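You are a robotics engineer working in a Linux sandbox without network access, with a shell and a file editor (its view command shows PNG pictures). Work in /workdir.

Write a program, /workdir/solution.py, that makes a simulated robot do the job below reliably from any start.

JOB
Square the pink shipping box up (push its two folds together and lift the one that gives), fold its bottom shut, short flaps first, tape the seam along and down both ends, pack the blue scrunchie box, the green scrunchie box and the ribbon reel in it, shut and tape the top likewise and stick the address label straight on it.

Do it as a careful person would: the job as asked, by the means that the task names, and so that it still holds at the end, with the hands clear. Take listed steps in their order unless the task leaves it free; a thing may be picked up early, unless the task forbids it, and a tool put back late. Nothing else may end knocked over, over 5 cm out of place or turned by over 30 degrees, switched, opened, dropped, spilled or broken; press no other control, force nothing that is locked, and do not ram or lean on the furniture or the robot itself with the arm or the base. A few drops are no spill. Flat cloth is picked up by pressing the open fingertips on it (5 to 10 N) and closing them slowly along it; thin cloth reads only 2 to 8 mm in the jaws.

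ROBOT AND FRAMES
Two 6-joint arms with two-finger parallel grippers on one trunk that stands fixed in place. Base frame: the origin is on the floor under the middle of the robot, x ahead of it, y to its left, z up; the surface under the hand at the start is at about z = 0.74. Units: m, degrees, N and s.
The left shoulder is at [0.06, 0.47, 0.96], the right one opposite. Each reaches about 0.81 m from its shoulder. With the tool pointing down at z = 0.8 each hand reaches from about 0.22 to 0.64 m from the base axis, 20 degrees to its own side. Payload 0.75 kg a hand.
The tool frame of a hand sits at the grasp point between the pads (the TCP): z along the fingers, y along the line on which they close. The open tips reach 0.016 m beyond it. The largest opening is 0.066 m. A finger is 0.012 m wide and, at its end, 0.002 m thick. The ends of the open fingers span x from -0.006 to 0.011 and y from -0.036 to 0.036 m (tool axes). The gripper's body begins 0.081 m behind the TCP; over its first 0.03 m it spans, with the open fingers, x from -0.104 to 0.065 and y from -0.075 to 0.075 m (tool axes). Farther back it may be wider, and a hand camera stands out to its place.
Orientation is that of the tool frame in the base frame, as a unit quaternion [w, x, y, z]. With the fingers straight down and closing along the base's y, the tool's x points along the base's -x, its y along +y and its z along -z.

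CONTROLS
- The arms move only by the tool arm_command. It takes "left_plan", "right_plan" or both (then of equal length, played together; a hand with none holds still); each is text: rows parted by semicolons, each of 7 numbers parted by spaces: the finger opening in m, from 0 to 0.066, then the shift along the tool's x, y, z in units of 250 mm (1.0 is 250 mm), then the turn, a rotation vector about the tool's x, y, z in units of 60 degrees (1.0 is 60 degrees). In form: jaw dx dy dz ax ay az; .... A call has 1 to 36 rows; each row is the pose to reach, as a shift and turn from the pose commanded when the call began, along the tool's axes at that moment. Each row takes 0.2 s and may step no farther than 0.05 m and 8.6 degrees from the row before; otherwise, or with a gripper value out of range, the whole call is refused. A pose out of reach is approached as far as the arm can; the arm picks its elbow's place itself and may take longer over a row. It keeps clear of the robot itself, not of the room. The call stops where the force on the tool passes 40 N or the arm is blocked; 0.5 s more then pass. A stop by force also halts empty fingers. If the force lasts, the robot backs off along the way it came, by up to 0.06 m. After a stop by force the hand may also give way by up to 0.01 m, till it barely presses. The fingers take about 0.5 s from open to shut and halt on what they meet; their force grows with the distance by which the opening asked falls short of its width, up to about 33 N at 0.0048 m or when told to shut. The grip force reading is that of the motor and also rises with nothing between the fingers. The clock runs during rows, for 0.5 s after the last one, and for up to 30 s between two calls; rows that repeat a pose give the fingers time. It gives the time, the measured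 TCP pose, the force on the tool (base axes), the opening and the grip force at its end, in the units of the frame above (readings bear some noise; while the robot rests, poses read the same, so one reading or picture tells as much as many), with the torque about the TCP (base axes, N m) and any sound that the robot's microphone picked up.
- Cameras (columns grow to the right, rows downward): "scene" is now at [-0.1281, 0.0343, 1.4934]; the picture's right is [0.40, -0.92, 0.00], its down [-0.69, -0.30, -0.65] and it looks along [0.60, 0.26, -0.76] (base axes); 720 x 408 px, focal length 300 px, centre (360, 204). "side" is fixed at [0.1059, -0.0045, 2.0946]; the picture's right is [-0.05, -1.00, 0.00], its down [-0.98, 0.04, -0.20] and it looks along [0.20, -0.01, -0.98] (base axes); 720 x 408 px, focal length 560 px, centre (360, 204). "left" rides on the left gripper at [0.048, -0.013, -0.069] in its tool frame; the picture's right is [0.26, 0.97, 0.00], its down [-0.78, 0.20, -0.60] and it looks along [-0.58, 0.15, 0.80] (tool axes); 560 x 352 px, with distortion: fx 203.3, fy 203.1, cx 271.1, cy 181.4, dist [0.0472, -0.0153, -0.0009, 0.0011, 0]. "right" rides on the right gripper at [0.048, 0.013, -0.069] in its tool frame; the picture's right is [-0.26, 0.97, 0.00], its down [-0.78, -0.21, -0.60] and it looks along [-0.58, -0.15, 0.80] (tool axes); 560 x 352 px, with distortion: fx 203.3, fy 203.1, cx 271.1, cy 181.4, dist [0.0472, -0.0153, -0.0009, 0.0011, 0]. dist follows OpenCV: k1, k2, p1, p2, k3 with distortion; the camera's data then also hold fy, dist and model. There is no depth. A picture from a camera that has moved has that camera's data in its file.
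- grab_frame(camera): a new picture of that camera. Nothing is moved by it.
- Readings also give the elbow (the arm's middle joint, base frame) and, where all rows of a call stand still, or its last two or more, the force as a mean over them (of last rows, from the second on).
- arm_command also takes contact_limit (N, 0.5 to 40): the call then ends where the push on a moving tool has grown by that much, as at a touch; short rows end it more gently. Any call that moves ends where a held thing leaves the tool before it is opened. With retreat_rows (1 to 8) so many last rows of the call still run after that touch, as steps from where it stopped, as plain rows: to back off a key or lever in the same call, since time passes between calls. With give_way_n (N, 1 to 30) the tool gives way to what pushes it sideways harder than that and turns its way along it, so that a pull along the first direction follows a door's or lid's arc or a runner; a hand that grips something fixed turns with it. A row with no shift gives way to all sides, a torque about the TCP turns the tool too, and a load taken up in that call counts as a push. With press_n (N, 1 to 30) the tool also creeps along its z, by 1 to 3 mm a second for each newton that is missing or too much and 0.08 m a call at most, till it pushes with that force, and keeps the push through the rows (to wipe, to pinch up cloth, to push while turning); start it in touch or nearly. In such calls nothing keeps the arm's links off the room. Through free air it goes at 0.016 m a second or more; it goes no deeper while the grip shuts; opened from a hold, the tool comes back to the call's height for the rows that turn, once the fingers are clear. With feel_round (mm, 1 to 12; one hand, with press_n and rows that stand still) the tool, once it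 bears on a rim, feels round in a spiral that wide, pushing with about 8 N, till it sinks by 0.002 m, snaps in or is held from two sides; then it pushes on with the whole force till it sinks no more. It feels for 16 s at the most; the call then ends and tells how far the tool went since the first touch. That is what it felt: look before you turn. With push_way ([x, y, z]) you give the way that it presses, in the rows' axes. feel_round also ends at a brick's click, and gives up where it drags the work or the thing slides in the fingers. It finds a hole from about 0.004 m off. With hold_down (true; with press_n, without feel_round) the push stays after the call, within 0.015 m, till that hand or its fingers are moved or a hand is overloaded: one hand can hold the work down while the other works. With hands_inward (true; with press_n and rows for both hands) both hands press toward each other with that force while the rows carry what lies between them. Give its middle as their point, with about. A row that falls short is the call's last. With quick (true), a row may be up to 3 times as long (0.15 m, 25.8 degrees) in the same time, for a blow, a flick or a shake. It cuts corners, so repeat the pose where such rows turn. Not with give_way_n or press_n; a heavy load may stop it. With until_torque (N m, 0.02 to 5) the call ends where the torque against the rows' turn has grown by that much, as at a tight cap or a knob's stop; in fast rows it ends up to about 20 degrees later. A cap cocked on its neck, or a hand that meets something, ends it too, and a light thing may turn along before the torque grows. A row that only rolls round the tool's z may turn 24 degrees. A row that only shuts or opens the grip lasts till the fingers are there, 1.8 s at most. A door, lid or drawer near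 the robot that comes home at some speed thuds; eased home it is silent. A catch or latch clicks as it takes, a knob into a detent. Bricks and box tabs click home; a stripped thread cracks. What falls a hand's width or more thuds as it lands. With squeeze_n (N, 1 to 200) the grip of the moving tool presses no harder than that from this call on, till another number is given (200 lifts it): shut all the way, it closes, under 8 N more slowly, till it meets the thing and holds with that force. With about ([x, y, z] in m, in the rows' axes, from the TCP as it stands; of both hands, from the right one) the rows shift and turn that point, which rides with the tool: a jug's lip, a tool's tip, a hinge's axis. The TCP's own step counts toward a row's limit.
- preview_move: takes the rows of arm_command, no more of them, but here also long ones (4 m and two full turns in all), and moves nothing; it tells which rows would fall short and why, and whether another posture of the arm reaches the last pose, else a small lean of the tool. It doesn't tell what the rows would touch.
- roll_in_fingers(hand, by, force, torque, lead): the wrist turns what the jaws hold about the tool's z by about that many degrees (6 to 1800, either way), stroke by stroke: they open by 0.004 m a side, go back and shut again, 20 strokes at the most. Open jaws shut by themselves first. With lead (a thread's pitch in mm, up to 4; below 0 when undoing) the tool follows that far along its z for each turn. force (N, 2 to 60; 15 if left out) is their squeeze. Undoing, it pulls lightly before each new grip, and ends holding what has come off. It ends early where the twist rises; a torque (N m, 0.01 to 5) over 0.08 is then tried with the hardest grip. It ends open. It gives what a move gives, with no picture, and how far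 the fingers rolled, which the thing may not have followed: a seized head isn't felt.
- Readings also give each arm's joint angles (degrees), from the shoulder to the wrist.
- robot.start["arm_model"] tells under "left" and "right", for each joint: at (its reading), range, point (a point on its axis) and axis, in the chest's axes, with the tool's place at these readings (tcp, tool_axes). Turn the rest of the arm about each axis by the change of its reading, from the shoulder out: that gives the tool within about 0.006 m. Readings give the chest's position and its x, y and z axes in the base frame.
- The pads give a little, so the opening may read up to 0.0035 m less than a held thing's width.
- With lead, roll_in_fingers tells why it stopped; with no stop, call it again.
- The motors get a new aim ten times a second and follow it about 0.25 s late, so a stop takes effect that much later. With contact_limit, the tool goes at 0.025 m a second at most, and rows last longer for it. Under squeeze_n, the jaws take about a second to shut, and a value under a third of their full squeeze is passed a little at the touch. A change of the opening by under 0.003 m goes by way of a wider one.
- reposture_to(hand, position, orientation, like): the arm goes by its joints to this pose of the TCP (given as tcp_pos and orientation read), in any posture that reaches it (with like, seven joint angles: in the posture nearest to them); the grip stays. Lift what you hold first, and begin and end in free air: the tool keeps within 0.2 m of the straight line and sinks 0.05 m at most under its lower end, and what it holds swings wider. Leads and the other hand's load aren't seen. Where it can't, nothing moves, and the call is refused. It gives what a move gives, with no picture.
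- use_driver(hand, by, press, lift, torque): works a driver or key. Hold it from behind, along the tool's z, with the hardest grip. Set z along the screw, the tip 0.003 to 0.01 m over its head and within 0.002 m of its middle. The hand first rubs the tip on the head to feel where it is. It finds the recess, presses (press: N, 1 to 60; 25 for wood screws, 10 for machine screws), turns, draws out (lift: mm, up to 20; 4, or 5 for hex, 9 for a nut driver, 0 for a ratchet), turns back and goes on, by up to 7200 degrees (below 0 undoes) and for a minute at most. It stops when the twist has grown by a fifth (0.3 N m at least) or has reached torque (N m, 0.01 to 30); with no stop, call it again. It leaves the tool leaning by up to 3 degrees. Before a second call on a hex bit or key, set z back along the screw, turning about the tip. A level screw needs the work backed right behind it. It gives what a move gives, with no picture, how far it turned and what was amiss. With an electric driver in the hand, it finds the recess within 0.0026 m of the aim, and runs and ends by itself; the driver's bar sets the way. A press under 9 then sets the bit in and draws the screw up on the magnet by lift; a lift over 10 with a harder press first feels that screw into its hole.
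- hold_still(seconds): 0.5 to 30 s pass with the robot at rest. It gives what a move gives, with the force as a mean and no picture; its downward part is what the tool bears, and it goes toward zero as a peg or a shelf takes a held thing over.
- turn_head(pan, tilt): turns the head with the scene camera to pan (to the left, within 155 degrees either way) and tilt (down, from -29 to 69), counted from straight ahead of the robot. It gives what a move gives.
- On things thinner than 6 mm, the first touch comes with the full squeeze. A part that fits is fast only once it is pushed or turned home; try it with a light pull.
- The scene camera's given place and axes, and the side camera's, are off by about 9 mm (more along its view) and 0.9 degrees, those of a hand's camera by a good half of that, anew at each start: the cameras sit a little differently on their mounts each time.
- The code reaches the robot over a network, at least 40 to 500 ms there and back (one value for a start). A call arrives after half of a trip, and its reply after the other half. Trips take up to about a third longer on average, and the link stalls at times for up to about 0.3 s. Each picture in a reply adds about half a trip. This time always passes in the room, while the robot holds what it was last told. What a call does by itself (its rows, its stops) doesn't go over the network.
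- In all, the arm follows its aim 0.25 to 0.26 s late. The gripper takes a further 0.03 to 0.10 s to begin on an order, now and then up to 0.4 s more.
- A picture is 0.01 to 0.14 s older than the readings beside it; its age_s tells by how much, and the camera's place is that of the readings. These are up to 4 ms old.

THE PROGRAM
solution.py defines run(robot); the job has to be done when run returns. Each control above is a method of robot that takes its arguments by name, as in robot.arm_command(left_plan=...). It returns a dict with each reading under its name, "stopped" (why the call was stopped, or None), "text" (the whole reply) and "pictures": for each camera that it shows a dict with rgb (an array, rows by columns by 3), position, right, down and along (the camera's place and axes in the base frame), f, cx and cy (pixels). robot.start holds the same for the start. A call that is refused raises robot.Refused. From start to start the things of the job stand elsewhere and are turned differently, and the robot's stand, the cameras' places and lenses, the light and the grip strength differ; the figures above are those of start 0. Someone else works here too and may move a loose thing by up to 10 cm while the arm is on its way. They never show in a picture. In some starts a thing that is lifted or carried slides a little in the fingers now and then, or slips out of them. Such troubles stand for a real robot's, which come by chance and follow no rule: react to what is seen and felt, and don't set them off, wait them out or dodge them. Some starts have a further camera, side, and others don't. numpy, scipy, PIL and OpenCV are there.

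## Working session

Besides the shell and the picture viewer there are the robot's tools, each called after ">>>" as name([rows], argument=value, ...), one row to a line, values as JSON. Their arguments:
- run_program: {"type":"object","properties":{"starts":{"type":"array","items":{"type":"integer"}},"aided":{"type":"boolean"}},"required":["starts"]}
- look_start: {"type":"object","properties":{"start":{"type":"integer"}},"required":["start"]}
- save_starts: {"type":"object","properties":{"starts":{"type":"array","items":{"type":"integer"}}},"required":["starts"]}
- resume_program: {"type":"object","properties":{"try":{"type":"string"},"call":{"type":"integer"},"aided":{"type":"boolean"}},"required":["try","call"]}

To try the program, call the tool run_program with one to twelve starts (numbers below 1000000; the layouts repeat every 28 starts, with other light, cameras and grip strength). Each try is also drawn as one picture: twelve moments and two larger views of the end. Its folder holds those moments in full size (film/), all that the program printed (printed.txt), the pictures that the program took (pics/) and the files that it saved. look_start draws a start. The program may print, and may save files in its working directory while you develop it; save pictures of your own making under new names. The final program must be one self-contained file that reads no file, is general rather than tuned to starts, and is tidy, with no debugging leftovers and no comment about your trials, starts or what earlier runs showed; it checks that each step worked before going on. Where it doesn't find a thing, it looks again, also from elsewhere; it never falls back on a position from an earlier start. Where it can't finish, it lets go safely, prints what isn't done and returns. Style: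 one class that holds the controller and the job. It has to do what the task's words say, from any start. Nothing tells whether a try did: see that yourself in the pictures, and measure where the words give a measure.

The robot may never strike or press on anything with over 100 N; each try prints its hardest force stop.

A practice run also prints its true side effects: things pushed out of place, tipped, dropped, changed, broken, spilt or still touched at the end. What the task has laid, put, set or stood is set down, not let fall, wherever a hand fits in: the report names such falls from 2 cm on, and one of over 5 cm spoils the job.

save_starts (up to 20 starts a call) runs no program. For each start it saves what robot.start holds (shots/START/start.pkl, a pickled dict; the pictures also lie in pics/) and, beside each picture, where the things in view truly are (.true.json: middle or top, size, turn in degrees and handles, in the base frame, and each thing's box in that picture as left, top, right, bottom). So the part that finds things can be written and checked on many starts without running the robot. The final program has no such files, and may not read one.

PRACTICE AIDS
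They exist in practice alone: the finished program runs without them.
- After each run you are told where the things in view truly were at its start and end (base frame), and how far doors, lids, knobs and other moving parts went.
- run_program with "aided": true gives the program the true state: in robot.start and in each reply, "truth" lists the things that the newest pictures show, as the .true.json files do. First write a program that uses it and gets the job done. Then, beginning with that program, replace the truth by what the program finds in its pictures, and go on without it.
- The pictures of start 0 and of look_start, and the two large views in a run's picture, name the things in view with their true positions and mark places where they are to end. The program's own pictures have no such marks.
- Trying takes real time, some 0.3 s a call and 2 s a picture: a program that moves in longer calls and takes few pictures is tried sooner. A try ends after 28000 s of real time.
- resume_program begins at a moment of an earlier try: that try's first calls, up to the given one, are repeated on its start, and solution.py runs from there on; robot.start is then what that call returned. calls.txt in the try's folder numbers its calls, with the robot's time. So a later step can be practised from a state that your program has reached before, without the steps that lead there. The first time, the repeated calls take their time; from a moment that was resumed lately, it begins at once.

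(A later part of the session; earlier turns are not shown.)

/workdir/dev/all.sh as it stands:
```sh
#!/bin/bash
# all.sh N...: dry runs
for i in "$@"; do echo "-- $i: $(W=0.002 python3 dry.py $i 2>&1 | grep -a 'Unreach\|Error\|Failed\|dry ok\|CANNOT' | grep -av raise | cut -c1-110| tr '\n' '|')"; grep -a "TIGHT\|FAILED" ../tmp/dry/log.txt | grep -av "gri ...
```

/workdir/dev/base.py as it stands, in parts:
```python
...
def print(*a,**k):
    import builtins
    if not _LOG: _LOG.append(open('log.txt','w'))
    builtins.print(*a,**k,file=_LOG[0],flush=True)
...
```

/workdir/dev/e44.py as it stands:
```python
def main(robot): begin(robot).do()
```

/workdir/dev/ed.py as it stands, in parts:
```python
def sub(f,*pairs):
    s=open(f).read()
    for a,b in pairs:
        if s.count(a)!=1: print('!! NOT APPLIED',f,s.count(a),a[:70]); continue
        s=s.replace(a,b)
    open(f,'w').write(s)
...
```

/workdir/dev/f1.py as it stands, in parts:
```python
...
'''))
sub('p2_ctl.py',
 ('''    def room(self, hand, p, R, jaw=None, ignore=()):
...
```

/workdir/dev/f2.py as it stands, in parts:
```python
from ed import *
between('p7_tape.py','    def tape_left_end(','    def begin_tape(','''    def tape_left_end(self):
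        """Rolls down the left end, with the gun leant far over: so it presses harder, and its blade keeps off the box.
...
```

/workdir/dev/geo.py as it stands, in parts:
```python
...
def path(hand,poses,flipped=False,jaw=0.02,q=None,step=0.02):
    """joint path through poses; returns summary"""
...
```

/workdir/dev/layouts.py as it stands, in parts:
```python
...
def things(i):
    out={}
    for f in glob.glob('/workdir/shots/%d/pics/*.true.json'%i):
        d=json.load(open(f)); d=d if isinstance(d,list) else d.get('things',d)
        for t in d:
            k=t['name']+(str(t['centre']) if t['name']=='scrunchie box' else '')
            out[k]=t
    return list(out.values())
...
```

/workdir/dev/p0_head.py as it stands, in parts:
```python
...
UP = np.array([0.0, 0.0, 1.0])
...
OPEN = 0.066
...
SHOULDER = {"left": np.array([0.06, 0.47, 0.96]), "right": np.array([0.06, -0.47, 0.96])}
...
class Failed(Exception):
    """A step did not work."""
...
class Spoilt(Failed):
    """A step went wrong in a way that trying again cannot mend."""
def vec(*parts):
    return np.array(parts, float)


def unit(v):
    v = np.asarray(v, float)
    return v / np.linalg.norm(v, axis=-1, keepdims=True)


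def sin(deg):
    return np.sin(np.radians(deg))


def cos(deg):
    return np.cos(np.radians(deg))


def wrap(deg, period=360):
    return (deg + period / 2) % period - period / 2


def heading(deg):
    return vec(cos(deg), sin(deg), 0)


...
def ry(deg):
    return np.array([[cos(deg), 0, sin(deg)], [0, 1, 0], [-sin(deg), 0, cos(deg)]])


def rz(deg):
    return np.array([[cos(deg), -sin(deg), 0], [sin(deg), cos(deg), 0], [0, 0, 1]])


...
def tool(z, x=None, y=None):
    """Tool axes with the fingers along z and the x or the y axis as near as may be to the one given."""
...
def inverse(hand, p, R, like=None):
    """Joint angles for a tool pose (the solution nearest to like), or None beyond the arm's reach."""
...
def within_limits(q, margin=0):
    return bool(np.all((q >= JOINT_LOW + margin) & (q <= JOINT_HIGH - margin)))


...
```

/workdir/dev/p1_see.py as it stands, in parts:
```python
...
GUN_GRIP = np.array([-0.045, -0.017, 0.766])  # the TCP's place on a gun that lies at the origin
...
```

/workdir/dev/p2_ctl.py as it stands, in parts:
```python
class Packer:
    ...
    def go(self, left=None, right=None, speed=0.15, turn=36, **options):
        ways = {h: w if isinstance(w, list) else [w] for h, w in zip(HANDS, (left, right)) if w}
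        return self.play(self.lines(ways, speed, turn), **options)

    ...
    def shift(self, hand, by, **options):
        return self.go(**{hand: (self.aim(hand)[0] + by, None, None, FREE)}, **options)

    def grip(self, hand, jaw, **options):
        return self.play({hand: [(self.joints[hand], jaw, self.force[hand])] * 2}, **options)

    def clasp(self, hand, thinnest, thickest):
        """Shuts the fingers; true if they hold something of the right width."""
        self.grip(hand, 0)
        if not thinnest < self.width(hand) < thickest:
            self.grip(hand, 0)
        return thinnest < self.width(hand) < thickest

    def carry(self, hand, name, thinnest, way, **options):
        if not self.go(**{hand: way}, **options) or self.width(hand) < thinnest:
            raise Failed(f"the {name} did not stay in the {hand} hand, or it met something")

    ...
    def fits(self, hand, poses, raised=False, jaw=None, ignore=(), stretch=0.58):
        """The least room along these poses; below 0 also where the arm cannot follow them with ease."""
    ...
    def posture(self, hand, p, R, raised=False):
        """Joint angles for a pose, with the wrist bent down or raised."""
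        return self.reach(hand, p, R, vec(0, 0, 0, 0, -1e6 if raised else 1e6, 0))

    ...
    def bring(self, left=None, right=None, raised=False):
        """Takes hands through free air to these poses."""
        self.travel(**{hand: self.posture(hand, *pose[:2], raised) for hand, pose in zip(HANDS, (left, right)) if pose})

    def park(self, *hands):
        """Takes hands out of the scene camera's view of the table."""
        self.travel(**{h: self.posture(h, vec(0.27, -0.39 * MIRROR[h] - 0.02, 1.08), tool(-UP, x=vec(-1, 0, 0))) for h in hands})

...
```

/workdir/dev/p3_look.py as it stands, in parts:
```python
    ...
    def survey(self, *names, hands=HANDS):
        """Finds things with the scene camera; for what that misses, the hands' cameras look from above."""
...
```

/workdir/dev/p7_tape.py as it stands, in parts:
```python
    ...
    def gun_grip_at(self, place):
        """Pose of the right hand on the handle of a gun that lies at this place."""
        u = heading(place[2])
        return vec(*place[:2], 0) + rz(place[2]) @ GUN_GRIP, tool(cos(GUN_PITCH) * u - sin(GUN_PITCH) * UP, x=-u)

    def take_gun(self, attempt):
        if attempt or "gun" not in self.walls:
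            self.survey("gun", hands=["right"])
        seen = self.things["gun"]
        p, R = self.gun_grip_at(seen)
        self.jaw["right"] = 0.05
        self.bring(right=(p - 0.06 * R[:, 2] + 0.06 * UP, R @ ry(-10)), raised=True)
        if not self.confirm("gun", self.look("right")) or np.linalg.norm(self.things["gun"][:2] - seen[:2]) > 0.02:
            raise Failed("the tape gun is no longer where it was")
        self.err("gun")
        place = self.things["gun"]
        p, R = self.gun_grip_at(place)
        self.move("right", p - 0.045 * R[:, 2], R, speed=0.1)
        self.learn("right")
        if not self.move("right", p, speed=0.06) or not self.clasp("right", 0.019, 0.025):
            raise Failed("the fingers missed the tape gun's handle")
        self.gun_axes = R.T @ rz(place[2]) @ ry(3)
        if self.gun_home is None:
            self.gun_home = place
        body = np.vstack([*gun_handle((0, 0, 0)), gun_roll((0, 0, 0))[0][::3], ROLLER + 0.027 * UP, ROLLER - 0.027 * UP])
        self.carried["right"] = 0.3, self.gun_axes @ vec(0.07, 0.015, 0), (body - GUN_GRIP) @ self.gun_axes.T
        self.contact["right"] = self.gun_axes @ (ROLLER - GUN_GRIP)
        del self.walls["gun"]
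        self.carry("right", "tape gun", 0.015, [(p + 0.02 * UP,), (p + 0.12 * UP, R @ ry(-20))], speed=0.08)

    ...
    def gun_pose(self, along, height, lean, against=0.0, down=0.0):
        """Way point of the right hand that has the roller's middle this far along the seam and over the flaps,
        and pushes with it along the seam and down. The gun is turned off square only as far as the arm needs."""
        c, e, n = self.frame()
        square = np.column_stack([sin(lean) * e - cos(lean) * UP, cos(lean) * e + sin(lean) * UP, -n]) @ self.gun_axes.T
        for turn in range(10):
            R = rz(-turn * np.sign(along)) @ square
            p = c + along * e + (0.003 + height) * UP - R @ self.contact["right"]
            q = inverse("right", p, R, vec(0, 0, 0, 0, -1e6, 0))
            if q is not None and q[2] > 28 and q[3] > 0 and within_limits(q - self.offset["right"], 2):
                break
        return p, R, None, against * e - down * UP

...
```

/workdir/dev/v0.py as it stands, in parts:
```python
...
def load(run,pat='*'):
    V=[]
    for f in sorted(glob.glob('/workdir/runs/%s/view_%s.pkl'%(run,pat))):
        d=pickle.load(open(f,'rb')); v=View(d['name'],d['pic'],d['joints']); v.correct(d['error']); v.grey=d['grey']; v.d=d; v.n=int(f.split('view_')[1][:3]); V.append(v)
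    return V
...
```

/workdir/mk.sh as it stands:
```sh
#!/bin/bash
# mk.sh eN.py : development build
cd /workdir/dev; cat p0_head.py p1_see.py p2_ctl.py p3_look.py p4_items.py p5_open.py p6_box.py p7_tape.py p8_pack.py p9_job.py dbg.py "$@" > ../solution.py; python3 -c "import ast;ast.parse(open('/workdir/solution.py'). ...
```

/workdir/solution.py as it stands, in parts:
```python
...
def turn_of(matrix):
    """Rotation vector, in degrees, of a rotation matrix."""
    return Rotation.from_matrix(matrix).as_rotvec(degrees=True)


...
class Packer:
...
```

```bash
cd /workdir/dev; cat p3_look.py p9_job.py dbg.py
```

```text
    # ------------------------------------------------------------------ looking

    def look(self, camera):
        picture = self.robot.grab_frame(camera=camera)["pictures"][camera]
        view = View(camera, picture, None if camera == "scene" else self.read_joints(camera))
        view.correct(self.error[camera])
        if camera not in self.grey:
            self.grey[camera] = np.median(view.table_grey(), axis=0)
        view.grey = self.grey[camera]
        return view

    def put_on_map(self, name, place):
        self.things[name], self.walls[name] = place, footprint(name, place)
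        for x, y, yaw, length, width, _ in self.walls[name] if name in (*ITEMS, "flat box") else ():
            corners = brick(x, y, yaw, length, width, 0)
            self.leaflet = max(self.leaflet, corners[corners[:, 1] < -0.02, 0].max(initial=0) + 0.005)

    def find(self, name, view):
        """Searches a view for a thing, and notes its place."""
        layers, region, yaws, least, parts = THINGS[name]
        guess, score = view.search(layers, region, yaws)
        if score >= least:
            reaches = (4, 3, 2) if view.name == "scene" else (12, 6, 3, 2)
            self.put_on_map(name, fit([(view, *part) for part in parts], guess, (0.008, 0.008, 6), reaches)[0])
        return score >= least

    def confirm(self, name, view):
        """Measures a thing from near by, where it was last seen or wherever the view shows it.
        Of a scrunchie box the two sides will do."""
        allowed = 0.0105 if name in ITEMS[:2] else 0.0028
        for attempt in range(2):
            place, doubt, agree = fit([(view, *part) for part in THINGS[name][4]], self.things[name], (0.01, 0.01, 6), (16, 8, 4, 2))
            if agree.mean() > 0.18 and np.linalg.norm(doubt[:2]) < allowed and (name == "reel" or doubt[2] < 2):
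                self.put_on_map(name, place)
                return True
            if attempt or not self.find(name, view):
                return False

    def inspect(self, hand, name, poses, raised=False):
        """Measures a thing with the hand's camera from the first of these poses that shows it well."""
        for pose in [pose for pose in poses if self.fits(hand, [pose], raised, stretch=0.59) > 0] or poses[:1]:
            self.bring(**{hand: pose}, raised=raised)
            if self.confirm(name, self.look(hand)):
                return
        raise Failed(f"the {name} is no longer where it was")

    def survey(self, *names, hands=HANDS):
        """Finds things with the scene camera; for what that misses, the hands' cameras look from above."""
        view = self.look("scene")
        missing = [name for name in names if not self.find(name, view)]
        if missing:
            self.park(*hands)
            view = self.look("scene")
            missing = [name for name in missing if not self.find(name, view)]
        for hand, x, y in (("left", 0.28, 0.2), ("left", 0.42, 0.1), ("right", 0.28, -0.15), ("right", 0.42, -0.4)):
            if missing and hand in hands:
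                self.bring(**{hand: (vec(x, y, 1.04), tool(-UP, x=vec(-1, 0, 0)))})
                near = self.look(hand)
                missing = [name for name in missing if not self.find(name, near)]
                self.park(hand)
        if missing:
            raise Failed("cannot find the " + " and the ".join(missing))
        return view

    def viewpoints(self, hand, target, count):
        """Postures, as unlike each other as may be, from which the hand's camera sees the flat box."""
        options = []
        for tilt, way, far, roll in product((8, 25, 42, 55), range(0, 360, 30), (0.24, 0.32, 0.4), range(0, 360, 30)):
            along = sin(tilt) * heading(way) - cos(tilt) * UP
            R = tool(along, x=heading(roll)) @ ry(10)
            p = target - far * along - R @ vec(0.048, 0, -0.069)
            q = inverse(hand, p, R)
            if (q is not None and 0.86 < p[2] < 1.12 and abs(q[3]) < 95 and 20 < q[4] < 112 and abs(q[5]) < 150
                    and 28 < q[2] < 130 and p[0] > 0.24 and MIRROR[hand] * p[1] < 0.12 and self.room(hand, p, R) > 0.06):
                options.append(q)
        options = np.array(options)
        chosen = [options[np.argmin(options[:, 5])]]
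        while len(chosen) < count:
            apart = np.linalg.norm((options[:, None] - chosen) * (2, 2, 1.5, 1, 1.3, 0.7), axis=2).min(1)
            chosen.append(options[np.argmax(apart)])
        return sorted(chosen, key=lambda q: q[5])

    def calibrate(self, attempt):
        """Works out how far the joints and cameras are off, from pictures of the flat box and the fingertips."""
        self.jaw.update(dict.fromkeys(HANDS, OPEN))
        self.take_stock()
        views = [self.look("scene")]
        before = self.things["flat box"]
        for hand in HANDS:
            for q in self.viewpoints(hand, vec(*before[:2], TABLE), 7):
                self.travel(**{hand: q})
                views.append(self.look(hand))
            self.park(hand)
            own = [view for view in views if view.name == hand]
            self.grey[hand] = np.median(np.vstack([view.table_grey() for view in own]), axis=0)
            for view in own:
                view.grey = self.grey[hand]
        self.survey("flat box")
        if np.abs((self.things["flat box"] - before) / (0.003, 0.003, 0.8)).max() > 1:
            raise Failed("the flat box was moved while the cameras measured it")
        part = {"left": slice(3, 15), "right": slice(15, 27), "scene": slice(27, 33)}

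        def cameras(x):
            for view in views:
                view.correct(x[part[view.name]])

        def tips(view):
            return lambda x: fingertips(*forward(view.name, view.joints + x[part[view.name]][:6]))

        terms = [(view, *THINGS["flat box"][4][0]) for view in views] + [(view, dark, tips(view)) for view in views[1:]]
        arm = (1.2, 0.7, 0.7, 3, 1.3, 1.3, 4, 4, 9, 0.5, 0.5, 0.5)
        x, _, agree = fit(terms, (*before, *np.zeros(30)), (0.012, 0.012, 1.5, *arm, *arm, 6, 6, 10, 0.6, 0.6, 0.6),
                          (36, 28, 20, 12, 6, 3, 2), cameras)
        if min(np.median(agree[1:8]), np.median(agree[8:15])) < 0.35:
            raise Failed("the cameras' pictures of the flat box do not agree")
        self.error = {camera: x[numbers] for camera, numbers in part.items()}
        for hand in HANDS:
            self.joints[hand] = self.joints[hand] + self.error[hand][:6] - self.offset[hand]
            self.offset[hand] = self.error[hand][:6]
        self.take_stock()

    def take_stock(self):
        """Maps the table and all that lies on it."""
        view = self.survey(*THINGS)
        self.edges = view.table_edges()
        self.walls["dresser"] = [(0.76, self.edges[1] + 0.43, 0, 0.8, 0.8, 0.865), (0.84, self.edges[1] + 0.46, 0, 0.8, 0.8, 1.33)]

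    def see_box(self, shape, guess, spread, cameras=("scene",)):
        """Fits the opened box, given by its place and further numbers; searches round the guess if it is not there."""
        views = [self.look(camera) for camera in cameras]
        best = None
        for shift in sorted(product((0, -1, 1), repeat=3), key=lambda s: np.abs(s).sum()):
            start = vec(*guess)
            start[:3] += np.multiply(shift, (0.06, 0.06, 22))
            x, _, agree = fit([(view, pink, shape) for view in views], start, spread, (12, 8, 5, 3, 2))
            if best is None or agree.mean() > best[1]:
                best = x, agree.mean()
            if best[1] > 0.6:
                break
        if best[1] < 0.3:
            raise Failed("the box does not look as it should")
        return best[0]

    def set_box(self, place):
        self.box = vec(*place)
        tall = self.rim() + FLAP * cos(min(self.flaps)) + 0.003
        self.walls["box"] = [(*place[:3], LONG + 2 * CARD + SHORT * abs(cos(place[3])), SHORT * sin(place[3]) + 2 * CARD, tall)]

    def see_standing(self, *cameras, doubt=1.0):
        """Measures the standing box; gives how far it lies from where it was thought to be."""
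        was = self.box
        self.set_box(self.see_box(lambda place: standing_carton(place, self.upright, self.flaps), was,
                                  doubt * vec(0.01, 0.01, 3, 2), cameras or ("scene",)))
        return np.linalg.norm((self.box - was)[:3] * (1, 1, 0.002))

    def rim(self):
        """The height of the standing box's long upper creases."""
        return 0.838 if self.upright else 0.912

    def frame(self):
        """The standing box's middle at the height of its rim, and its long and short axes."""
        return vec(*self.box[:2], self.rim()), heading(self.box[2]), heading(self.box[2] + 90)

    # ------------------------------------------------------------------ the job

    def persist(self, step, hands=HANDS, tries=4):
        """Runs a step; where it fails, backs the hands off and tries again."""
        for attempt in range(tries):
            try:
                return step(attempt)
            except Failed as trouble:
                print(f"Try {attempt + 1}: {trouble}.")
                self.withdraw(*hands)
                if attempt == tries - 1 or isinstance(trouble, Spoilt):
                    raise

    def steps(self):
        return [("measuring the table", self.calibrate), ("opening the box", self.open_flat), ("standing it up", self.stand_up),
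                ("squaring it", self.square), ("shutting its bottom", self.shut), ("taping its bottom", self.tape),
                ("turning it over", self.turn_over), *((f"packing the {name}", partial(self.pack, name)) for name in ITEMS),
                ("shutting its top", self.shut), ("taping its top", self.tape), ("labelling it", self.stick_label)]

    def work(self):
        self.last = self.robot.turn_head(pan=-5, tilt=52)
        self.park(*HANDS)
        steps = self.steps()
        for done, (_, step) in enumerate(steps):
            try:
                self.persist(step)
            except (Failed, self.robot.Refused) as trouble:
                print(f"Stopped, as {trouble}. Not done: {', '.join(name for name, _ in steps[done:])}.")
                return
        print("The box is packed, taped and labelled.")


import pickle, time, os, builtins
_LOG=[]
def log(*a):
    if not _LOG: _LOG.append(open('log.txt','w'))
    builtins.print(*a,file=_LOG[0],flush=True)
def f3(v): return '['+' '.join('%.3f'%x for x in v)+']'
def f1(v): return '['+' '.join('%.1f'%x for x in v)+']'
def f0(v): return '['+' '.join('%.0f'%x for x in v)+']'
class Counted:
    def __init__(s,r,n=0): s._r=r; s.n=n; s.start=r.start; s.Refused=r.Refused; s.truth=r.start.get('truth'); s.known={}; s.take(s.truth,0)
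    def take(s,truth,t):
        for x in truth or []:
            k=x['name']
            if k=='scrunchie box':
                near=[n for n in s.known if n.startswith(k)]; 
                if len(near)<2 and all(np.linalg.norm(vec(*s.known[n]['centre'])-x['centre'])>0.02 for n in near): k+=str(len(near))
                else: k=min(near,key=lambda n:np.linalg.norm(vec(*s.known[n]['centre'])-x['centre']))
            s.known[k]=x|{'t':t}
    def __getattr__(s,k):
        f=getattr(s._r,k)
        def g(**kw):
            s.n+=1
            try: o=f(**kw); s.reply=o
            except s.Refused as ex: log('#%d REFUSED'%s.n,k,str(ex)[:200]); raise
            if 'truth' in o: s.truth=o['truth']; s.take(s.truth,o.get('t'))
            return o
        return g
class Dev(Packer):
    verbose=False
    def send(s,rows,options):
        ok=Packer.send(s,rows,options); s.trace(rows[0],ok)
        with open('forces.pkl','ab') as f:
            for h in rows[0]: pickle.dump(dict(n=s.robot.n,h=h,ok=ok,sent=s.sent[h],q=s.read_joints(h),aim=s.joints[h],off=s.offset[h],way=s.way[h],F=s.last[h+'_wrist_force'],T=s.last[h+'_torque'],w=s.width(h),carried=s.carried[h]),f)
        return ok
    def trace(s,hs,ok=True):
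        r=s.last
        extra=[l for l in r['text'].split('\n') if l and not l.startswith(('t:','left_','right_','chest','head','left joints','right joints','truth','stops so far'))]
        for h in hs if s.verbose or not ok else ():
            p,R=s.aim(h); p2,R2=s.here(h)
            log('#%d t%.0f'%(s.robot.n,r['t']),h[0],f3(p),'e',f1((p2-p)*1e3),f1(turn_of(R2@R.T)),'F',f0(r[h+'_wrist_force']),'w%.1f'%(1e3*r[h+'_gripper_width']),'q',f0(s.read_joints(h)))
        if extra and not (len(extra)==1 and 'heard: rip' in extra[0] and 'thud' not in extra[0]): log('   #%d >>'%s.robot.n,' | '.join(extra)[:200])
    def look(s,camera):
        v=Packer.look(s,camera)
        pickle.dump(dict(name=camera,pic=s.robot.reply['pictures'][camera],joints=v.joints,error=s.error[camera].copy(),grey=v.grey,truth=s.robot.truth,known=s.robot.known,t=s.last['t'],things=dict(s.things),box=s.box,tools={h:s.here(h) for h in HANDS}),open('view_%03d_%s.pkl'%(s.robot.n,camera),'wb'))
        return v
    def snap(s,*cams):
        for c in cams: r=s.robot.grab_frame(camera=c)
    def T(s,name):
        l=[t for t in s.robot.truth or [] if t['name']==name]; return l[0] if l else None
    def info(s,tag='',cam=None):
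        if cam: s.snap(cam)
        o=[]
        for t in s.robot.truth or []:
            n=t['name']
            if n=='pink shipping box': o.append('BOX %s yaw %s tilt %s'%(f3(t['centre']),t['yaw'],t['tilt']))
            elif n.startswith('pink') and 'now' in t: o.append('%s=%g'%(n.split()[3][0].upper()+n.split()[4][0],t['now']+0.0)) if abs(t['now'])>0.15 and n[-9:] not in('back wall','ight wall') else None
        log('   #%d'%s.robot.n,tag,' '.join(sorted(o,key=lambda x:(len(x)<12,x[1],x))))
    def note(s,tag):
        s.info('%s t%.0f short %s %s'%(tag,s.last['t'],f0(s.short('left')*1e3),f0(s.short('right')*1e3)))
    def save(s,name,text=''):
        while os.path.exists('ck_%s.pkl'%name) and not DRY: name+='x'
        log('==',name,'call',s.robot.n,text)
        pickle.dump((s.robot.n,{k:v for k,v in s.__dict__.items() if k not in('robot','last')}|{'_truth':s.robot.truth,'_known':s.robot.known}),open('ck_%s.pkl'%name,'wb'))
    def err(s,*names):
        K=s.robot.known; o=[]
        for n in names or s.things:
            p=s.things[n]
            c=[t for k,t in K.items() if k.startswith({'flat box':'pink shipping box','reel':'ribbon reel','gun':'red tape gun','label':'address label'}.get(n,'scrunchie box')) and (n!='flat box' or k=='pink shipping box')]
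            if not c: continue
            t=min(c,key=lambda t:np.linalg.norm(vec(*t['centre'][:2])-p[:2])); q=vec(*t['centre'][:2])+(0.075*heading(t['yaw'])[:2] if n=='flat box' else 0)
            o.append('%s %s %.1f'%(n,f0(1e3*(p[:2]-q)),0 if n=='reel' else wrap(p[2]-t['yaw'],90)))
        log('   ERR',' | '.join(o))
    def remove(s,name,*a):
        log('remove',name,f3(s.things[name]),a[0],a[1][1:],f3(a[2]),'t%.0f'%s.last['t']); Packer.remove(s,name,*a)
    def confirm(s,name,view):
        ok=Packer.confirm(s,name,view); ok or log('confirm',name,ok); return ok
    def see_box(s,shape,guess,spread,cameras=('scene',)):
        V=[]; lk=s.look; s.look=lambda c:V.append(lk(c)) or V[-1]
        try: x=Packer.see_box(s,shape,guess,spread,cameras)
        finally: del s.look
        _,sd,ag=fit([(v,pink,shape) for v in V],x,spread,(2,))
        s.info('box %s %s ag %s'%(f3(x[:2]),f1(x[2:]),f0(ag*100))); return x
    def tbox(s):
        b=s.T('pink shipping box')
        if not b: return None
        return vec(*b['centre'])+(-1 if s.upright else 1)*0.0765*heading(b['yaw']+90),heading(b['yaw']),heading(b['yaw']+90),b['yaw']
    def gun_note(s,slip,agree,placed):
        log('   gun slip',slip is not None and f1(slip[:2])+f0(1e3*slip[2:]),'ag',f0(100*agree),'gf%.0f'%s.last['right_grip_force'])
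    def roll_note(s): s.G('L%s'%f0(1e3*s.short('left')))
    def G(s,tag=''):
        g=s.T('red tape gun'); t=s.tbox(); c,e,n=s.frame(); P=s.here('right'); m=np.array([e,n,UP])@(P[0]+P[1]@s.contact['right']-c-0.003*UP); o=''
        if g and t and g.get('handles'):
            F=np.array([t[1],t[2],UP]); ctr=F@(vec(*g['centre'])-t[0]*(1,1,0)-s.rim()*UP-0.003*UP); d=F@(vec(*g['centre'])-g['handles'][0])
            lean=np.degrees(np.arctan2(d[0],-d[2]))-10.8; u=vec(sin(lean),0,-cos(lean)); v=vec(cos(lean),0,sin(lean)); um=np.array([e,n,UP])@P[1]@s.gun_axes[:,0]
            sk=d[1]/np.linalg.norm(d); o='true %s lean %.0f/%.0f tilt %d box %.0f,%.0f,%.0f sk %.1f'%(f0(1e3*(ctr+0.141*u-0.051*v)),lean,np.degrees(np.arctan2(um[0],-um[2])),g['tilt'],1e3*e@(t[0]-c),1e3*n@(t[0]-c),wrap(t[3]-s.box[2],180),np.degrees(sk))
        log('   #%d'%s.robot.n,tag,'at',f0(1e3*m[::2]),o,'w%.1f'%(1e3*s.width('right')),' '.join(re.findall(r'heard:(.*)',s.last['text'])).replace('rip,','r').replace('rip','r'))
    def items_note(s):
        t=s.tbox()
        if t: log('   items',*('%s %s %.0f/%.0f'%(x['name'][:3],f0(1e3*np.array([t[1],t[2],UP])@(x['centre']-t[0]*(1,1,0))),wrap(x['yaw']-t[3]-90,180),x['tilt']) for x in s.robot.truth if x['name'] in('scrunchie box','ribbon reel') and np.linalg.norm(x['centre']-t[0])<0.12))
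    def label_note(s,tag):
        t=s.T('address label'); u=s.T('label feeder'); b=s.tbox()
        log('   #%d'%s.robot.n,tag,'e',f0(1e3*s.short('left')),'w%.1f'%(1e3*s.width('left')),t and (t['centre'],wrap(t['yaw']+90,180),t['tilt'],t['foot_top_z']),u and (u['centre'][:2],u['yaw']),b and b[3])
    def persist(s,step,hands=HANDS,tries=4):
        def logged(k):
            try: return step(k)
            except Failed as ex:
                import traceback; log('FAILED #%d t%.0f'%(s.robot.n,s.last['t']),ex,' < '.join('%s:%d'%(f.name,f.lineno) for f in traceback.extract_tb(ex.__traceback__)[:0:-1][:3])); s.snap('scene')
                if DRY: raise RuntimeError
                raise
        return Packer.persist(s,logged,hands,min(tries,TRIES))
    def do(s,a=0,b=99):
        if not a: s.last=s.robot.turn_head(pan=-5,tilt=52); s.park(*HANDS)
        for k,(name,step) in list(enumerate(s.steps()))[a:b]:
            s.persist(step); s.save('s%d'%(k+1),'%s t%.0f'%(name,s.last['t']))
            if not k: s.err()
TRIES=3
def begin(robot,ck=None):
    s=Dev(Counted(robot))
    if ck:
        n,d=pickle.load(open('/workdir/runs/%s/ck_%s.pkl'%ck,'rb')); s.robot.n=n; s.__dict__.update(d); s.flaps=vec(*s.flaps); s.robot.known=d['_known']|s.robot.known
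    return s

DRY=bool(os.environ.get('DRY'))
if DRY:
    Dev.sees_flat=lambda s,h:True; Dev.see_box=lambda s,sh,g,*a:vec(*g); Dev.calibrate=lambda s,k:s.take_stock(); Dev.confirm=lambda s,n,v:True
    Dev.clasp=lambda s,h,a,b:s.grip(h,0) or True; Dev.carry=lambda s,h,n,t,w,**o:s.go(**{h:w},**o)
    _sv=Packer.survey; Dev.survey=lambda s,*n,**k:_sv(s,*n) if not s.things else None
    _k=[0]
    def _span(s): _k[0]+=1; return 0.3-0.006*_k[0] if 'flat box' in s.things else 0.217
    _rl=Packer.roll; Dev.roll=lambda s,*a,**k:_rl(s,*a,**k) or True; Dev.span=_span; Dev.width=lambda s,h:0.019 if s.carried[h] and h=='right' else Packer.width(s,h); _tm=Packer.tape_missing; Dev.tape_missing=lambda s:_tm(s) and []; _ib=Packer.in_box; Dev.in_box=lambda s,n:_ib(s,n) or True
    Dev.see_label=lambda s,m,a,b:(m,s.box[2],0); Dev.see_held_gun=lambda s:None; _sh=Packer.short; Dev.short=lambda s,h:_sh(s,h)*(s.force[h] is FREE or not s.force[h].any())
    _sd=Packer.send
    def _send(s,rows,o):
        for h in rows[0]:
            worst=min((s.room(h,*forward(h,r[h][1]),r[h][3],('box','flat box','table')),i) for i,r in enumerate(rows))
            if worst[0]<0.002:
                import inspect; p,R=forward(h,rows[worst[1]][h][1]); W=s.walls; near=min(W,key=lambda k:1 if k in('box','flat box','table') else min(gap_to(w,p+hand_points(h,rows[worst[1]][h][3])@R.T).min() for w in W[k]))
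                log('TIGHT',h,near,'%.0f'%(1e3*worst[0]),f3(p),[f.function for f in inspect.stack()[2:7] if f.function not in('go','move','travel','both','logged','persist')])
        return _sd(s,rows,o)
    Dev.send=_send

def run(robot):
    import traceback
    try: main(robot)
    except Exception as ex:
        if DRY: raise
        log('CRASH',repr(ex),' < '.join('%s:%d'%(f.name,f.lineno) for f in traceback.extract_tb(ex.__traceback__)[::-1]))
```

```bash
cd /workdir/dev; grep -n "GUN\|gun\|THINGS\|ROLLER\|TAPING" p1_see.py p0_head.py; sed -n '/^THINGS/,/^}/p' p1_see.py; cat ed.py; cat w18.py
```

```text
p1_see.py:69:             "gun": [(0.035, 0.008, 0.104, 0.104, 0.798), (-0.089, -0.017, 0.13, 0.026, 0.783), (0.12, -0.03, 0.07, 0.06, 0.798)]}
p1_see.py:121:def gun_handle(place):
p1_see.py:126:def gun_roll(place):
p1_see.py:131:def gun_tape(place):
p1_see.py:133:    nose = np.vstack([drum(*ROLLER[:2], 0.012, 0.048, 0.745)[::2], drum(0.06, -0.05, 0.0005, 0.048, 0.745)[::12]])
p1_see.py:134:    return [*gun_roll(place), vec(*place[:2], 0) + nose @ rz(place[2]).T]
p1_see.py:351:TAPING_PLACE = np.array([0.35, -0.195, -66.0])
p1_see.py:354:GUN_GRIP = np.array([-0.045, -0.017, 0.766])  # the TCP's place on a gun that lies at the origin
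p1_see.py:355:GUN_PITCH = 55  # how steeply the fingers point down there
p1_see.py:356:ROLLER = np.array([0.141, -0.051, 0.769])  # the middle of its roller
p1_see.py:360:THINGS = {
p1_see.py:366:    "gun": ([(red, 0.775, patch(0.13, 0.026, -0.089, -0.017)), (red, 0.795, patch(0.055, 0.055, 0.035, 0.008)),
p1_see.py:368:            [(red, gun_handle), (amber, gun_roll)]),
THINGS = {
    "flat box": ([(pink, 0.75, patch(0.36, 0.246))], (0.22, 0.62, -0.5, 0.12), range(-140, -39, 5), 0.45,
                 [(pink, lambda place: flat_top(*place[:3]))]),
    "blue box": ([(blue, 0.764, patch(0.11, 0.06))], (0.18, 0.68, -0.4, 0.38), range(0, 180, 10), 0.3, [(blue, scrunchie_box)]),
    "green box": ([(green, 0.764, patch(0.11, 0.06))], (0.18, 0.68, -0.4, 0.38), range(0, 180, 10), 0.3, [(green, scrunchie_box)]),
    "reel": ([(purple, 0.76, patch(0.05, 0.05))], (0.18, 0.68, -0.4, 0.38), [0], 0.25, [(purple, ribbon)]),
    "gun": ([(red, 0.775, patch(0.13, 0.026, -0.089, -0.017)), (red, 0.795, patch(0.055, 0.055, 0.035, 0.008)),
             (amber, 0.793, patch(0.06, 0.06, 0.035, 0.008, -0.5, 1))], (0.26, 0.66, -0.76, -0.2), range(-180, 180, 5), 0.3,
            [(red, gun_handle), (amber, gun_roll)]),
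    "label": ([(white, 0.816, patch(0.06, 0.076)), (dark, 0.816, patch(0.06, 0.076, 0, 0, 0, 1)),
               (dark, 0.815, patch(0.05, 0.1, 0.07, 0, 1, 0))], (0.3, 0.7, -0.1, 0.33), range(-50, 55, 5), 0.45, [(white, label)]),
}
def sub(f,*pairs):
    s=open(f).read()
    for a,b in pairs:
        if s.count(a)!=1: print('!! NOT APPLIED',f,s.count(a),a[:70]); continue
        s=s.replace(a,b)
    open(f,'w').write(s)
def between(f,a,b,new):
    s=open(f).read(); i=s.index(a); j=s.index(b,i) if b else len(s); open(f,'w').write(s[:i]+new+s[j:])
from v0 import *
ims=[]
for run,box in (('085_start221',(400,100,520,200)),('083_start5',(410,110,530,210))):
    V=[v for v in load(run,'*_scene')]; v=V[-1]
    for m in (1,-1):
        def M(sh): return lambda p:[vec(*p[:2],0)+(s*(1,m,1))@rz(p[2]).T for s in sh((0,0,0))]
        layers=[(red, 0.775, patch(0.13, 0.026, -0.089, -0.017*m)), (red, 0.795, patch(0.055, 0.055, 0.035, 0.008*m)),(amber, 0.793, patch(0.06, 0.06, 0.035, 0.008*m, -0.5, 1))]
        g,sc=v.search(layers,(0.2,0.75,-0.8,-0.1),range(-180,180,5))
        x,sd,ag=fit([(v,red,M(gun_handle)),(v,amber,M(gun_tape))],g,(0.008,0.008,6),(4,3,2)); print(run,m,g,round(sc,2),x,ag)
        ims.append(draw(v,M(gun_handle)(x)+M(gun_tape)(x),k=5,box=box))
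tile(ims,2)
```

```bash
cd /workdir/dev; nproc; cat > f3.py <<'EOF'
from ed import *
sub('p1_see.py',("(0.26, 0.66, -0.76, -0.2), range(-180, 180, 5)","(0.22, 0.72, -0.78, -0.2), range(-180, 180, 5)"),
 ("GUN_PITCH = 55","GUN_PLACE = np.array([0.43, -0.5, 10.0])  # where it is easily taken\nGUN_PITCH = 55"))
sub('p7_tape.py',('''    def take_gun(self, attempt):
        if attempt or "gun" not in self.walls:
            self.survey("gun", hands=["right"])
        seen = self.things["gun"]
''','''    def gun_is_handy(self):
        p, R = self.gun_grip_at(self.things["gun"])
        poses = [(p - 0.06 * R[:, 2] + 0.06 * UP, R @ ry(-10)), (p, R), (p + 0.12 * UP, R @ ry(-20))]
        return self.fits("right", poses, raised=True, stretch=0.6) > -1

    def way_to_fetch_gun(self):
        """Poses that take the gun's handle from above, and lay it down nearer and as far turned as the wrist allows."""
        place = self.things["gun"]
        out = unit((vec(*place[:2], 0) - SHOULDER["right"]) * (1, 1, 0))
        for share, tilt, flip in product((1, 0.6, 0.3, 0), (0, 12, 24, 34), (1, -1)):
            R = tool(sin(tilt) * out - cos(tilt) * UP, x=flip * heading(place[2]))
            turns = np.linspace(0, share * wrap(GUN_PLACE[2] - place[2], 360), 5)
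            spots = [(place, 0.08, 0), (place, 0, 0), (place, 0.015, 0), *((GUN_PLACE, 0.015, turn) for turn in turns),
                     (GUN_PLACE, 0.001, turns[-1])]
            way = [(vec(*at[:2], up) + rz(place[2] + turn) @ GUN_GRIP, rz(turn) @ R) for at, up, turn in spots]
            if self.fits("right", way, stretch=0.595) > -1:
                return way
        raise Spoilt("the tape gun lies out of reach")

    def fetch_gun(self):
        over, on, *way = self.way_to_fetch_gun()
        self.jaw["right"] = OPEN
        self.bring(right=over)
        if not self.go(right=on, speed=0.06) or not self.clasp("right", 0.017, 0.034):
            raise Failed("the fingers missed the tape gun's handle")
        self.carry("right", "tape gun", 0.015, way, speed=0.08, turn=24)
        self.grip("right", OPEN)
        self.shift("right", 0.08 * UP)
        self.park("right")
        self.survey("gun", hands=["right"])

    def take_gun(self, attempt):
        if attempt or "gun" not in self.walls:
            self.survey("gun", hands=["right"])
        for _ in range(3):
            if not self.gun_is_handy():
                self.fetch_gun()
        seen = self.things["gun"]
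'''))
EOF
python3 f3.py; grep -n "def wrap" -A3 p0_head.py; cat w14.py | head -30; cat dry.py | head -40
```

```text
2
61:def wrap(deg, period=360):
62-    return (deg + period / 2) % period - period / 2
63-
64-
from w4 import *
for pitch in (55,47):
 for place in ((.35,-.195),(.365,-.195)):
  for rim in (.912,.838):
    sp=[(END+.034,-.047,10),(-END-.022,-.006,78),(-END,-.018,75),(-END,-.03,72),(-END,-.041,68),(-END-.016,-.041,66),(-END-.028,-.041,56)]
    o=chk(pitch,sp,rim,-66,place); W=s.walls; s.walls={'p':W['platform']}
    print(pitch,place,rim,o,[int(1e3*s.room('right',*s.gun_pose(*x)[:2],0.022)) for x in sp]); s.walls=W
"""dry.py START [RUN CK]: runs ../solution.py on an ideal robot (frozen pictures and truth), to catch errors"""
import sys,pickle,runpy,os,numpy as np,json,glob
from scipy.spatial.transform import Rotation
os.environ['DRY']='1'; os.makedirs('/workdir/tmp/dry',exist_ok=True); os.chdir('/workdir/tmp/dry'); G=runpy.run_path('/workdir/solution.py')
S=pickle.load(open('/workdir/shots/%d/start.pkl'%(int(sys.argv[1])%28),'rb')); H=G['HANDS']
sys.path.insert(0,'/workdir/dev'); from layouts import things
class M:
    class Refused(Exception): pass
    def __init__(s):
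        s.off={h:np.zeros(6) for h in H}; s.t=0; s.truth=things(int(sys.argv[1])%28); s.pics=S['pictures']
        s.q={h:np.delete(S[h+'_joint angles'],2) for h in H}; s.pose={h:G['forward'](h,s.q[h]) for h in H}; s.jaw={h:0.066 for h in H}
        if len(sys.argv)>2:
            n,d=pickle.load(open('/workdir/runs/%s/ck_%s.pkl'%tuple(sys.argv[2:4]),'rb'))
            s.pose=dict(d['sent']); s.q={h:d['joints'][h].copy() for h in H}; s.jaw=dict(d['jaw']); s.truth=d['_truth']
            f=[x for x in sorted(glob.glob('/workdir/runs/%s/view_*_scene.pkl'%sys.argv[2])) if int(x[-13:-10])<=n+3]
            if f: s.pics=dict(s.pics,scene=pickle.load(open(f[-1],'rb'))['pic'])
        s.start=s.rep()
    def rep(s):
        r={'t':s.t,'stopped':None,'text':'','truth':s.truth}
        for h in H:
            p,R=s.pose[h]; q=G['inverse'](h,p,R,s.q[h])
            if q is None: print('ROBOT CANNOT REACH',h,p); q=s.q[h]
            s.q[h]=q; q=q+G['SAG']*G['joint_loads'](h,q); p,R=G['forward'](h,q); x,y,z,w=Rotation.from_matrix(R).as_quat()
            r.update({h+'_tcp_pos':list(p),h+'_orientation':[w,x,y,z],h+'_joint angles':list(np.insert(q,2,0)),h+'_gripper_width':max(s.jaw[h],float(os.environ.get('W',0))),h+'_wrist_force':[0,0,0],h+'_grip_force':0,h+'_torque':[0,0,0]})
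        return r
    def grab_frame(s,camera): return {'pictures':{camera:s.pics.get(camera,s.pics['scene'])},'text':'','stopped':None,'truth':s.truth}
    def arm_command(s,left_plan=None,right_plan=None,**k):
        for h,pl in(('left',left_plan),('right',right_plan)):
            if not pl: continue
            p,R=s.pose[h]; rows=np.array([[float(x) for x in r.split()] for r in pl.split(';')])
            for r in rows:
                s.pose[h]=(p+R@r[1:4]*0.25,R@G['turned'](r[4:]*60)); s.jaw[h]=r[0]; q=s.q[h]; s.rep()
                if np.abs(s.q[h]-q).max()>25: print('JOINT JUMP',h,q.round(),s.q[h].round())
        s.t+=0.2*len(rows)+0.5; return s.rep()
    def reposture_to(s,hand,position,orientation,like):
        w,x,y,z=orientation; s.pose[hand]=(np.array(position),Rotation.from_quat([x,y,z,w]).as_matrix()); s.q[hand]=np.delete(like,2); s.t+=2; return s.rep()
    def __getattr__(s,k): return lambda **kw:s.rep()
m=M(); G['run'](m); print('dry ok, t %.0f'%m.t)
```

```bash
cd /workdir/dev; ../mk.sh e44.py; cat w4.py | head -12; cat > w19.py <<'EOF'
import runpy,pickle,sys,os,numpy as np
os.makedirs('/workdir/tmp/dry2',exist_ok=True); os.chdir('/workdir/tmp/dry2')
G=runpy.run_path('/workdir/solution.py'); globals().update(G)
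sys.path.insert(0,'/workdir/dev'); from layouts import things
class R: start=pickle.load(open('/workdir/shots/0/start.pkl','rb'))
s=Packer(R); 
o=[]
for i in range(28):
    g=[t for t in things(i) if t['name']=='red tape gun'][0]; s.things['gun']=vec(*g['centre'][:2],g['yaw']); o.append('%d:%.2f,%.2f,%d:%d'%(i,*g['centre'][:2],g['yaw'],s.gun_is_handy()))
print(*o)
for x,y in ((.63,-.46),(.64,-.52),(.3,-.4),(.5,-.3),(.55,-.68),(.3,-.65),(.7,-.5)):
    o=[]
    for yaw in range(-180,180,30):
        s.things['gun']=vec(x,y,yaw); n=0
        try:
            while not s.gun_is_handy() and n<5:
                w=s.way_to_fetch_gun(); t=turn_of(w[-1][1]@w[1][1].T)[2]; s.things['gun']=vec(*GUN_PLACE[:2],wrap(s.things['gun'][2]+t)); n+=1
            o.append('%d:%d'%(yaw,n))
        except Failed: o.append('%d:X'%yaw)
    print(x,y,*o)
EOF
python3 w19.py
```

```text
from v20 import *
exec('class P2(Packer):\n'+open('p7_tape.py').read())
s=mk(7); s.__class__=P2
def chk(pitch,spots,rim,yaw=-67,place=TAPING_PLACE):
    s.upright=rim<0.9; s.flaps[:]=90; s.box=vec(*place[:2],yaw,90)
    u=heading(0); R=tool(cos(pitch)*u-sin(pitch)*UP,x=-u); s.gun_axes=R.T@ry(3); s.contact['right']=s.gun_axes@(ROLLER-GUN_GRIP)
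    o=[]
    for sp in spots:
        p,R,_,_=s.gun_pose(*sp); q=inverse('right',p,R,vec(0,0,0,0,-1e6,0)); w=(R@s.gun_axes)[:,2]; t=wrap(bearing(w)-(yaw-90))
        o.append('%d:%s'%(sp[2],'X' if q is None else 't%d,%d,%d,%d,%d'%(round(t),q[2],q[3],q[4],q[5])))
    return ' '.join(o)
if __name__=='__main__':Traceback (most recent call last):
  File "/workdir/dev/w19.py", line 9, in <module>
    g=[t for t in things(i) if t['name']=='red tape gun'][0]; s.things['gun']=vec(*g['centre'][:2],g['yaw']); o.append('%d:%.2f,%.2f,%d:%d'%(i,*g['centre'][:2],g['yaw'],s.gun_is_handy()))
      ~~~~~~~~~~~~~~~~~~~~~~~~~~~~~~~~~~~~~~~~~~~~~~~~~~~^^^
IndexError: list index out of range
```

```bash
cd /workdir/dev; python3 - <<'EOF'
from ed import *
sub('w19.py',("g=[t for t in things(i) if t['name']=='red tape gun'][0]; ","g=[t for t in things(i) if t['name']=='red tape gun']\n    if not g: continue\n    g=g[0]; "))
EOF
python3 w19.py
```

```text
2:0.43,-0.60,11:1 5:0.51,-0.50,4:1 7:0.38,-0.42,8:1 9:0.42,-0.50,19:1 15:0.47,-0.54,8:1 16:0.47,-0.60,17:1 17:0.39,-0.53,17:1 23:0.46,-0.50,14:1 24:0.40,-0.49,16:1 26:0.42,-0.51,14:1
0.63 -0.46 -180:1 -150:1 -120:1 -90:1 -60:0 -30:0 0:1 30:0 60:0 90:1 120:1 150:1
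0.64 -0.52 -180:1 -150:1 -120:1 -90:1 -60:0 -30:0 0:0 30:0 60:0 90:1 120:1 150:1
0.3 -0.4 -180:1 -150:1 -120:1 -90:0 -60:0 -30:0 0:1 30:1 60:0 90:0 120:0 150:1
0.5 -0.3 -180:1 -150:1 -120:1 -90:1 -60:0 -30:0 0:0 30:0 60:0 90:0 120:1 150:1
0.55 -0.68 -180:1 -150:1 -120:1 -90:0 -60:0 -30:1 0:0 30:0 60:0 90:1 120:1 150:1
0.3 -0.65 -180:1 -150:0 -120:0 -90:0 -60:0 -30:0 0:0 30:0 60:0 90:1 120:1 150:1
0.7 -0.5 -180:X -150:1 -120:1 -90:1 -60:0 -30:0 0:1 30:0 60:1 90:1 120:1 150:X
```

```bash
cd /workdir/dev; python3 - <<'EOF'
from ed import *
sub('p7_tape.py',('''        p, R = self.gun_grip_at(self.things["gun"])
        poses = [(p - 0.06 * R[:, 2] + 0.06 * UP, R @ ry(-10)), (p, R), (p + 0.12 * UP, R @ ry(-20))]
        return self.fits("right", poses, raised=True, stretch=0.6) > -1
''','''        place = self.things["gun"]
        p, R = self.gun_grip_at(place)
        poses = [(p - 0.06 * R[:, 2] + 0.06 * UP, R @ ry(-10)), (p, R), (p + 0.12 * UP, R @ ry(-20))]
        return (abs(wrap(place[2] - GUN_PLACE[2])) < 55 and place[0] > 0.31
                and all(inverse("right", *pose) is not None for pose in poses))
'''))
EOF
../mk.sh e44.py; python3 w19.py; grep -n "def inverse" -A32 p0_head.py
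```

```text
2:0.43,-0.60,11:1 5:0.51,-0.50,4:1 7:0.38,-0.42,8:1 9:0.42,-0.50,19:1 15:0.47,-0.54,8:1 16:0.47,-0.60,17:1 17:0.39,-0.53,17:1 23:0.46,-0.50,14:1 24:0.40,-0.49,16:1 26:0.42,-0.51,14:1
0.63 -0.46 -180:1 -150:1 -120:1 -90:1 -60:1 -30:0 0:0 30:0 60:0 90:1 120:1 150:1
0.64 -0.52 -180:1 -150:1 -120:1 -90:1 -60:1 -30:0 0:0 30:0 60:0 90:1 120:1 150:1
0.3 -0.4 -180:1 -150:2 -120:1 -90:1 -60:1 -30:1 0:1 30:1 60:1 90:1 120:1 150:1
0.5 -0.3 -180:1 -150:2 -120:1 -90:1 -60:1 -30:0 0:0 30:0 60:0 90:1 120:1 150:1
0.55 -0.68 -180:1 -150:1 -120:1 -90:1 -60:1 -30:0 0:0 30:0 60:0 90:1 120:1 150:1
0.3 -0.65 -180:1 -150:1 -120:1 -90:1 -60:1 -30:1 0:1 30:1 60:1 90:1 120:1 150:1
0.7 -0.5 -180:X -150:2 -120:1 -90:1 -60:1 -30:0 0:0 30:0 60:0 90:1 120:1 150:X
125:def inverse(hand, p, R, like=None):
126-    """Joint angles for a tool pose (the solution nearest to like), or None beyond the arm's reach."""
127-    side, upper, fore = MIRROR[hand], np.hypot(0.06, 0.3), 0.3
128-    w = p - 0.2 * R[:, 2] - SHOULDER[hand]
129-    d = np.linalg.norm(w)
130-    if not 0.05 < d < upper + fore - 2e-4:
131-        return None
132-    rise = np.degrees(np.arcsin(w[2] / d))
133-    q2 = 78.69 - rise - np.degrees(np.arccos((upper**2 + d * d - fore**2) / (2 * upper * d)))
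134-    pitch = np.degrees(np.arccos((fore**2 + d * d - upper**2) / (2 * fore * d))) - rise
135-    m = (rz(bearing(w)) @ ry(pitch)).T @ R @ FLANGE.T
136-    q4, q6 = side * bearing((-m[2, 0], m[1, 0])), side * bearing((m[0, 2], m[0, 1]))
137-    q = vec(side * bearing(w), q2, pitch - q2 + 90, q4, np.degrees(np.arccos(np.clip(m[0, 0], -1, 1))), q6)
138-    if like is None:
139-        return q
140-    flipped = vec(*q[:3], wrap(q4 + 180), -q[4], wrap(q6 + 180))
141-    return min(q, flipped, key=lambda option: np.linalg.norm(option - like))
142-
143-
144-def within_limits(q, margin=0):
145-    return bool(np.all((q >= JOINT_LOW + margin) & (q <= JOINT_HIGH - margin)))
146-
147-
148-@lru_cache(maxsize=None)
149-def hand_points(hand, jaw):
150-    """Points on the hand's surface, in the tool frame."""
151-    def grid(x, y, z, *counts):
152-        return [*product(*(np.linspace(*span, count) for span, count in zip((x, y, z), counts)))]
153-
154-    sections = ((0.016, -0.002, 0.009, 0.002), (0.0, -0.007, 0.013, 0.008), (-0.02, -0.016, 0.019, 0.017),
155-                (-0.045, -0.033, 0.027, 0.026), (-0.07, -0.025, 0.025, 0.026))
156-    fingers = [(x, side * (jaw / 2 + y), z) for side in (-1, 1) for z, x0, x1, thick in sections for x in (x0, x1) for y in (0, thick)]
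157-    camera = 0.013 * MIRROR[hand]
```

```bash
cd /workdir/dev; python3 - <<'EOF'
from ed import *
sub('p7_tape.py',('''        return (abs(wrap(place[2] - GUN_PLACE[2])) < 55 and place[0] > 0.31
                and all(inverse("right", *pose) is not None for pose in poses))
''','''        postures = [inverse("right", *pose, RAISED) for pose in poses]
        return (abs(wrap(place[2] - GUN_PLACE[2])) < 55 and place[0] > 0.31
                and all(q is not None and within_limits(q, 3) for q in postures))
'''),('inverse("right", p, R, vec(0, 0, 0, 0, -1e6, 0))','inverse("right", p, R, RAISED)'))
sub('p2_ctl.py',("vec(0, 0, 0, 0, -1e6 if raised else 1e6, 0))","RAISED if raised else -RAISED)"))
EOF
sed -n 1,45p p0_head.py
```

```text
"""Squares, tapes, packs and labels the pink shipping box."""
import re
from contextlib import contextmanager
from functools import lru_cache, partial
from itertools import islice, product

import cv2
import numpy as np
from scipy.ndimage import map_coordinates
from scipy.spatial.distance import cdist
from scipy.spatial.transform import Rotation

HANDS = ("left", "right")
TABLE = 0.74
UP = np.array([0.0, 0.0, 1.0])
FREE = np.zeros(3)  # no push
OPEN = 0.066
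TIP = np.array([0.0035, 0.0, 0.016])  # the fingers' end in the tool frame

# Arms: six joints (waist, shoulder, elbow, forearm roll, wrist pitch, wrist roll), in degrees.
SHOULDER = {"left": np.array([0.06, 0.47, 0.96]), "right": np.array([0.06, -0.47, 0.96])}
MIRROR = {"left": -1, "right": 1}
JOINT_LOW = np.array([-175.0, -104, 2, -175, -105, -175])
JOINT_HIGH = np.array([175.0, 70, 178, 175, 126, 175])
FLANGE = np.array([[0.0, 0, 1], [0, 1, 0], [-1, 0, 0]])
SAG = np.array([0, 0.2, 0.08, 0.55, 0.5, 0])  # degrees per N m
GIVE = np.array([0.33, 0.16, 0.08, 0.6, 0.52, 1.0])  # degrees per N m of a push with the tool
DRAG = np.array([0.2, 0.62, 0.55, 0.28, 0.34, 0.27])  # degrees by which a moving joint trails
DRAG_PER_LOAD = np.array([0, 0.08, 0, 0, 0, 0])


class Failed(Exception):
    """A step did not work."""


class Unreachable(Failed):
    """A pose lies beyond an arm's reach."""


class Spoilt(Failed):
    """A step went wrong in a way that trying again cannot mend."""


def vec(*parts):
    return np.array(parts, float)
```

```bash
cd /workdir/dev; python3 - <<'EOF'
from ed import *
sub('p0_head.py',("FLANGE = np","RAISED = np.array([0, 0, 0, 0, -1e6, 0])  # postures like this one have the wrist bent up\nFLANGE = np"))
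EOF
../mk.sh e44.py; python3 w19.py | tail -7; ./all.sh 0 21; (./all.sh 1 2 3 4 5 6 7 8 9 10 11 12 13 14 15 16 17 18 19 20 22 23 24 25 26 27 > ../tmp/all.txt 2>&1 &) ; ls ../runs | grep -a "^08[0-5]" | tr '\n' ' '
```

```text
0.63 -0.46 -180:1 -150:1 -120:1 -90:1 -60:1 -30:0 0:0 30:0 60:0 90:1 120:1 150:1
0.64 -0.52 -180:1 -150:1 -120:1 -90:1 -60:1 -30:0 0:0 30:0 60:0 90:1 120:1 150:1
0.3 -0.4 -180:1 -150:2 -120:1 -90:1 -60:1 -30:1 0:1 30:1 60:1 90:1 120:1 150:1
0.5 -0.3 -180:1 -150:2 -120:1 -90:1 -60:1 -30:0 0:0 30:0 60:0 90:1 120:1 150:1
0.55 -0.68 -180:1 -150:1 -120:1 -90:1 -60:1 -30:0 0:0 30:0 60:0 90:1 120:1 150:1
0.3 -0.65 -180:1 -150:1 -120:1 -90:1 -60:1 -30:1 0:1 30:1 60:1 90:1 120:1 150:1
0.7 -0.5 -180:X -150:2 -120:1 -90:1 -60:1 -30:0 0:0 30:0 60:1 90:1 120:1 150:X
-- 0: dry ok, t 549|
-- 21: dry ok, t 555|
080_start0 081_start0 082_start0 083_start1 083_start10 083_start13 083_start14 083_start15 083_start16 083_start3 083_start4 083_start5 083_start6 083_start7 083_start8 084_start7 085_start1 085_start198 085_start205 085_start208 085_start211 085_start212 085_start214 085_start215 085_start216 085_start221 085_start223 085_start7 
```

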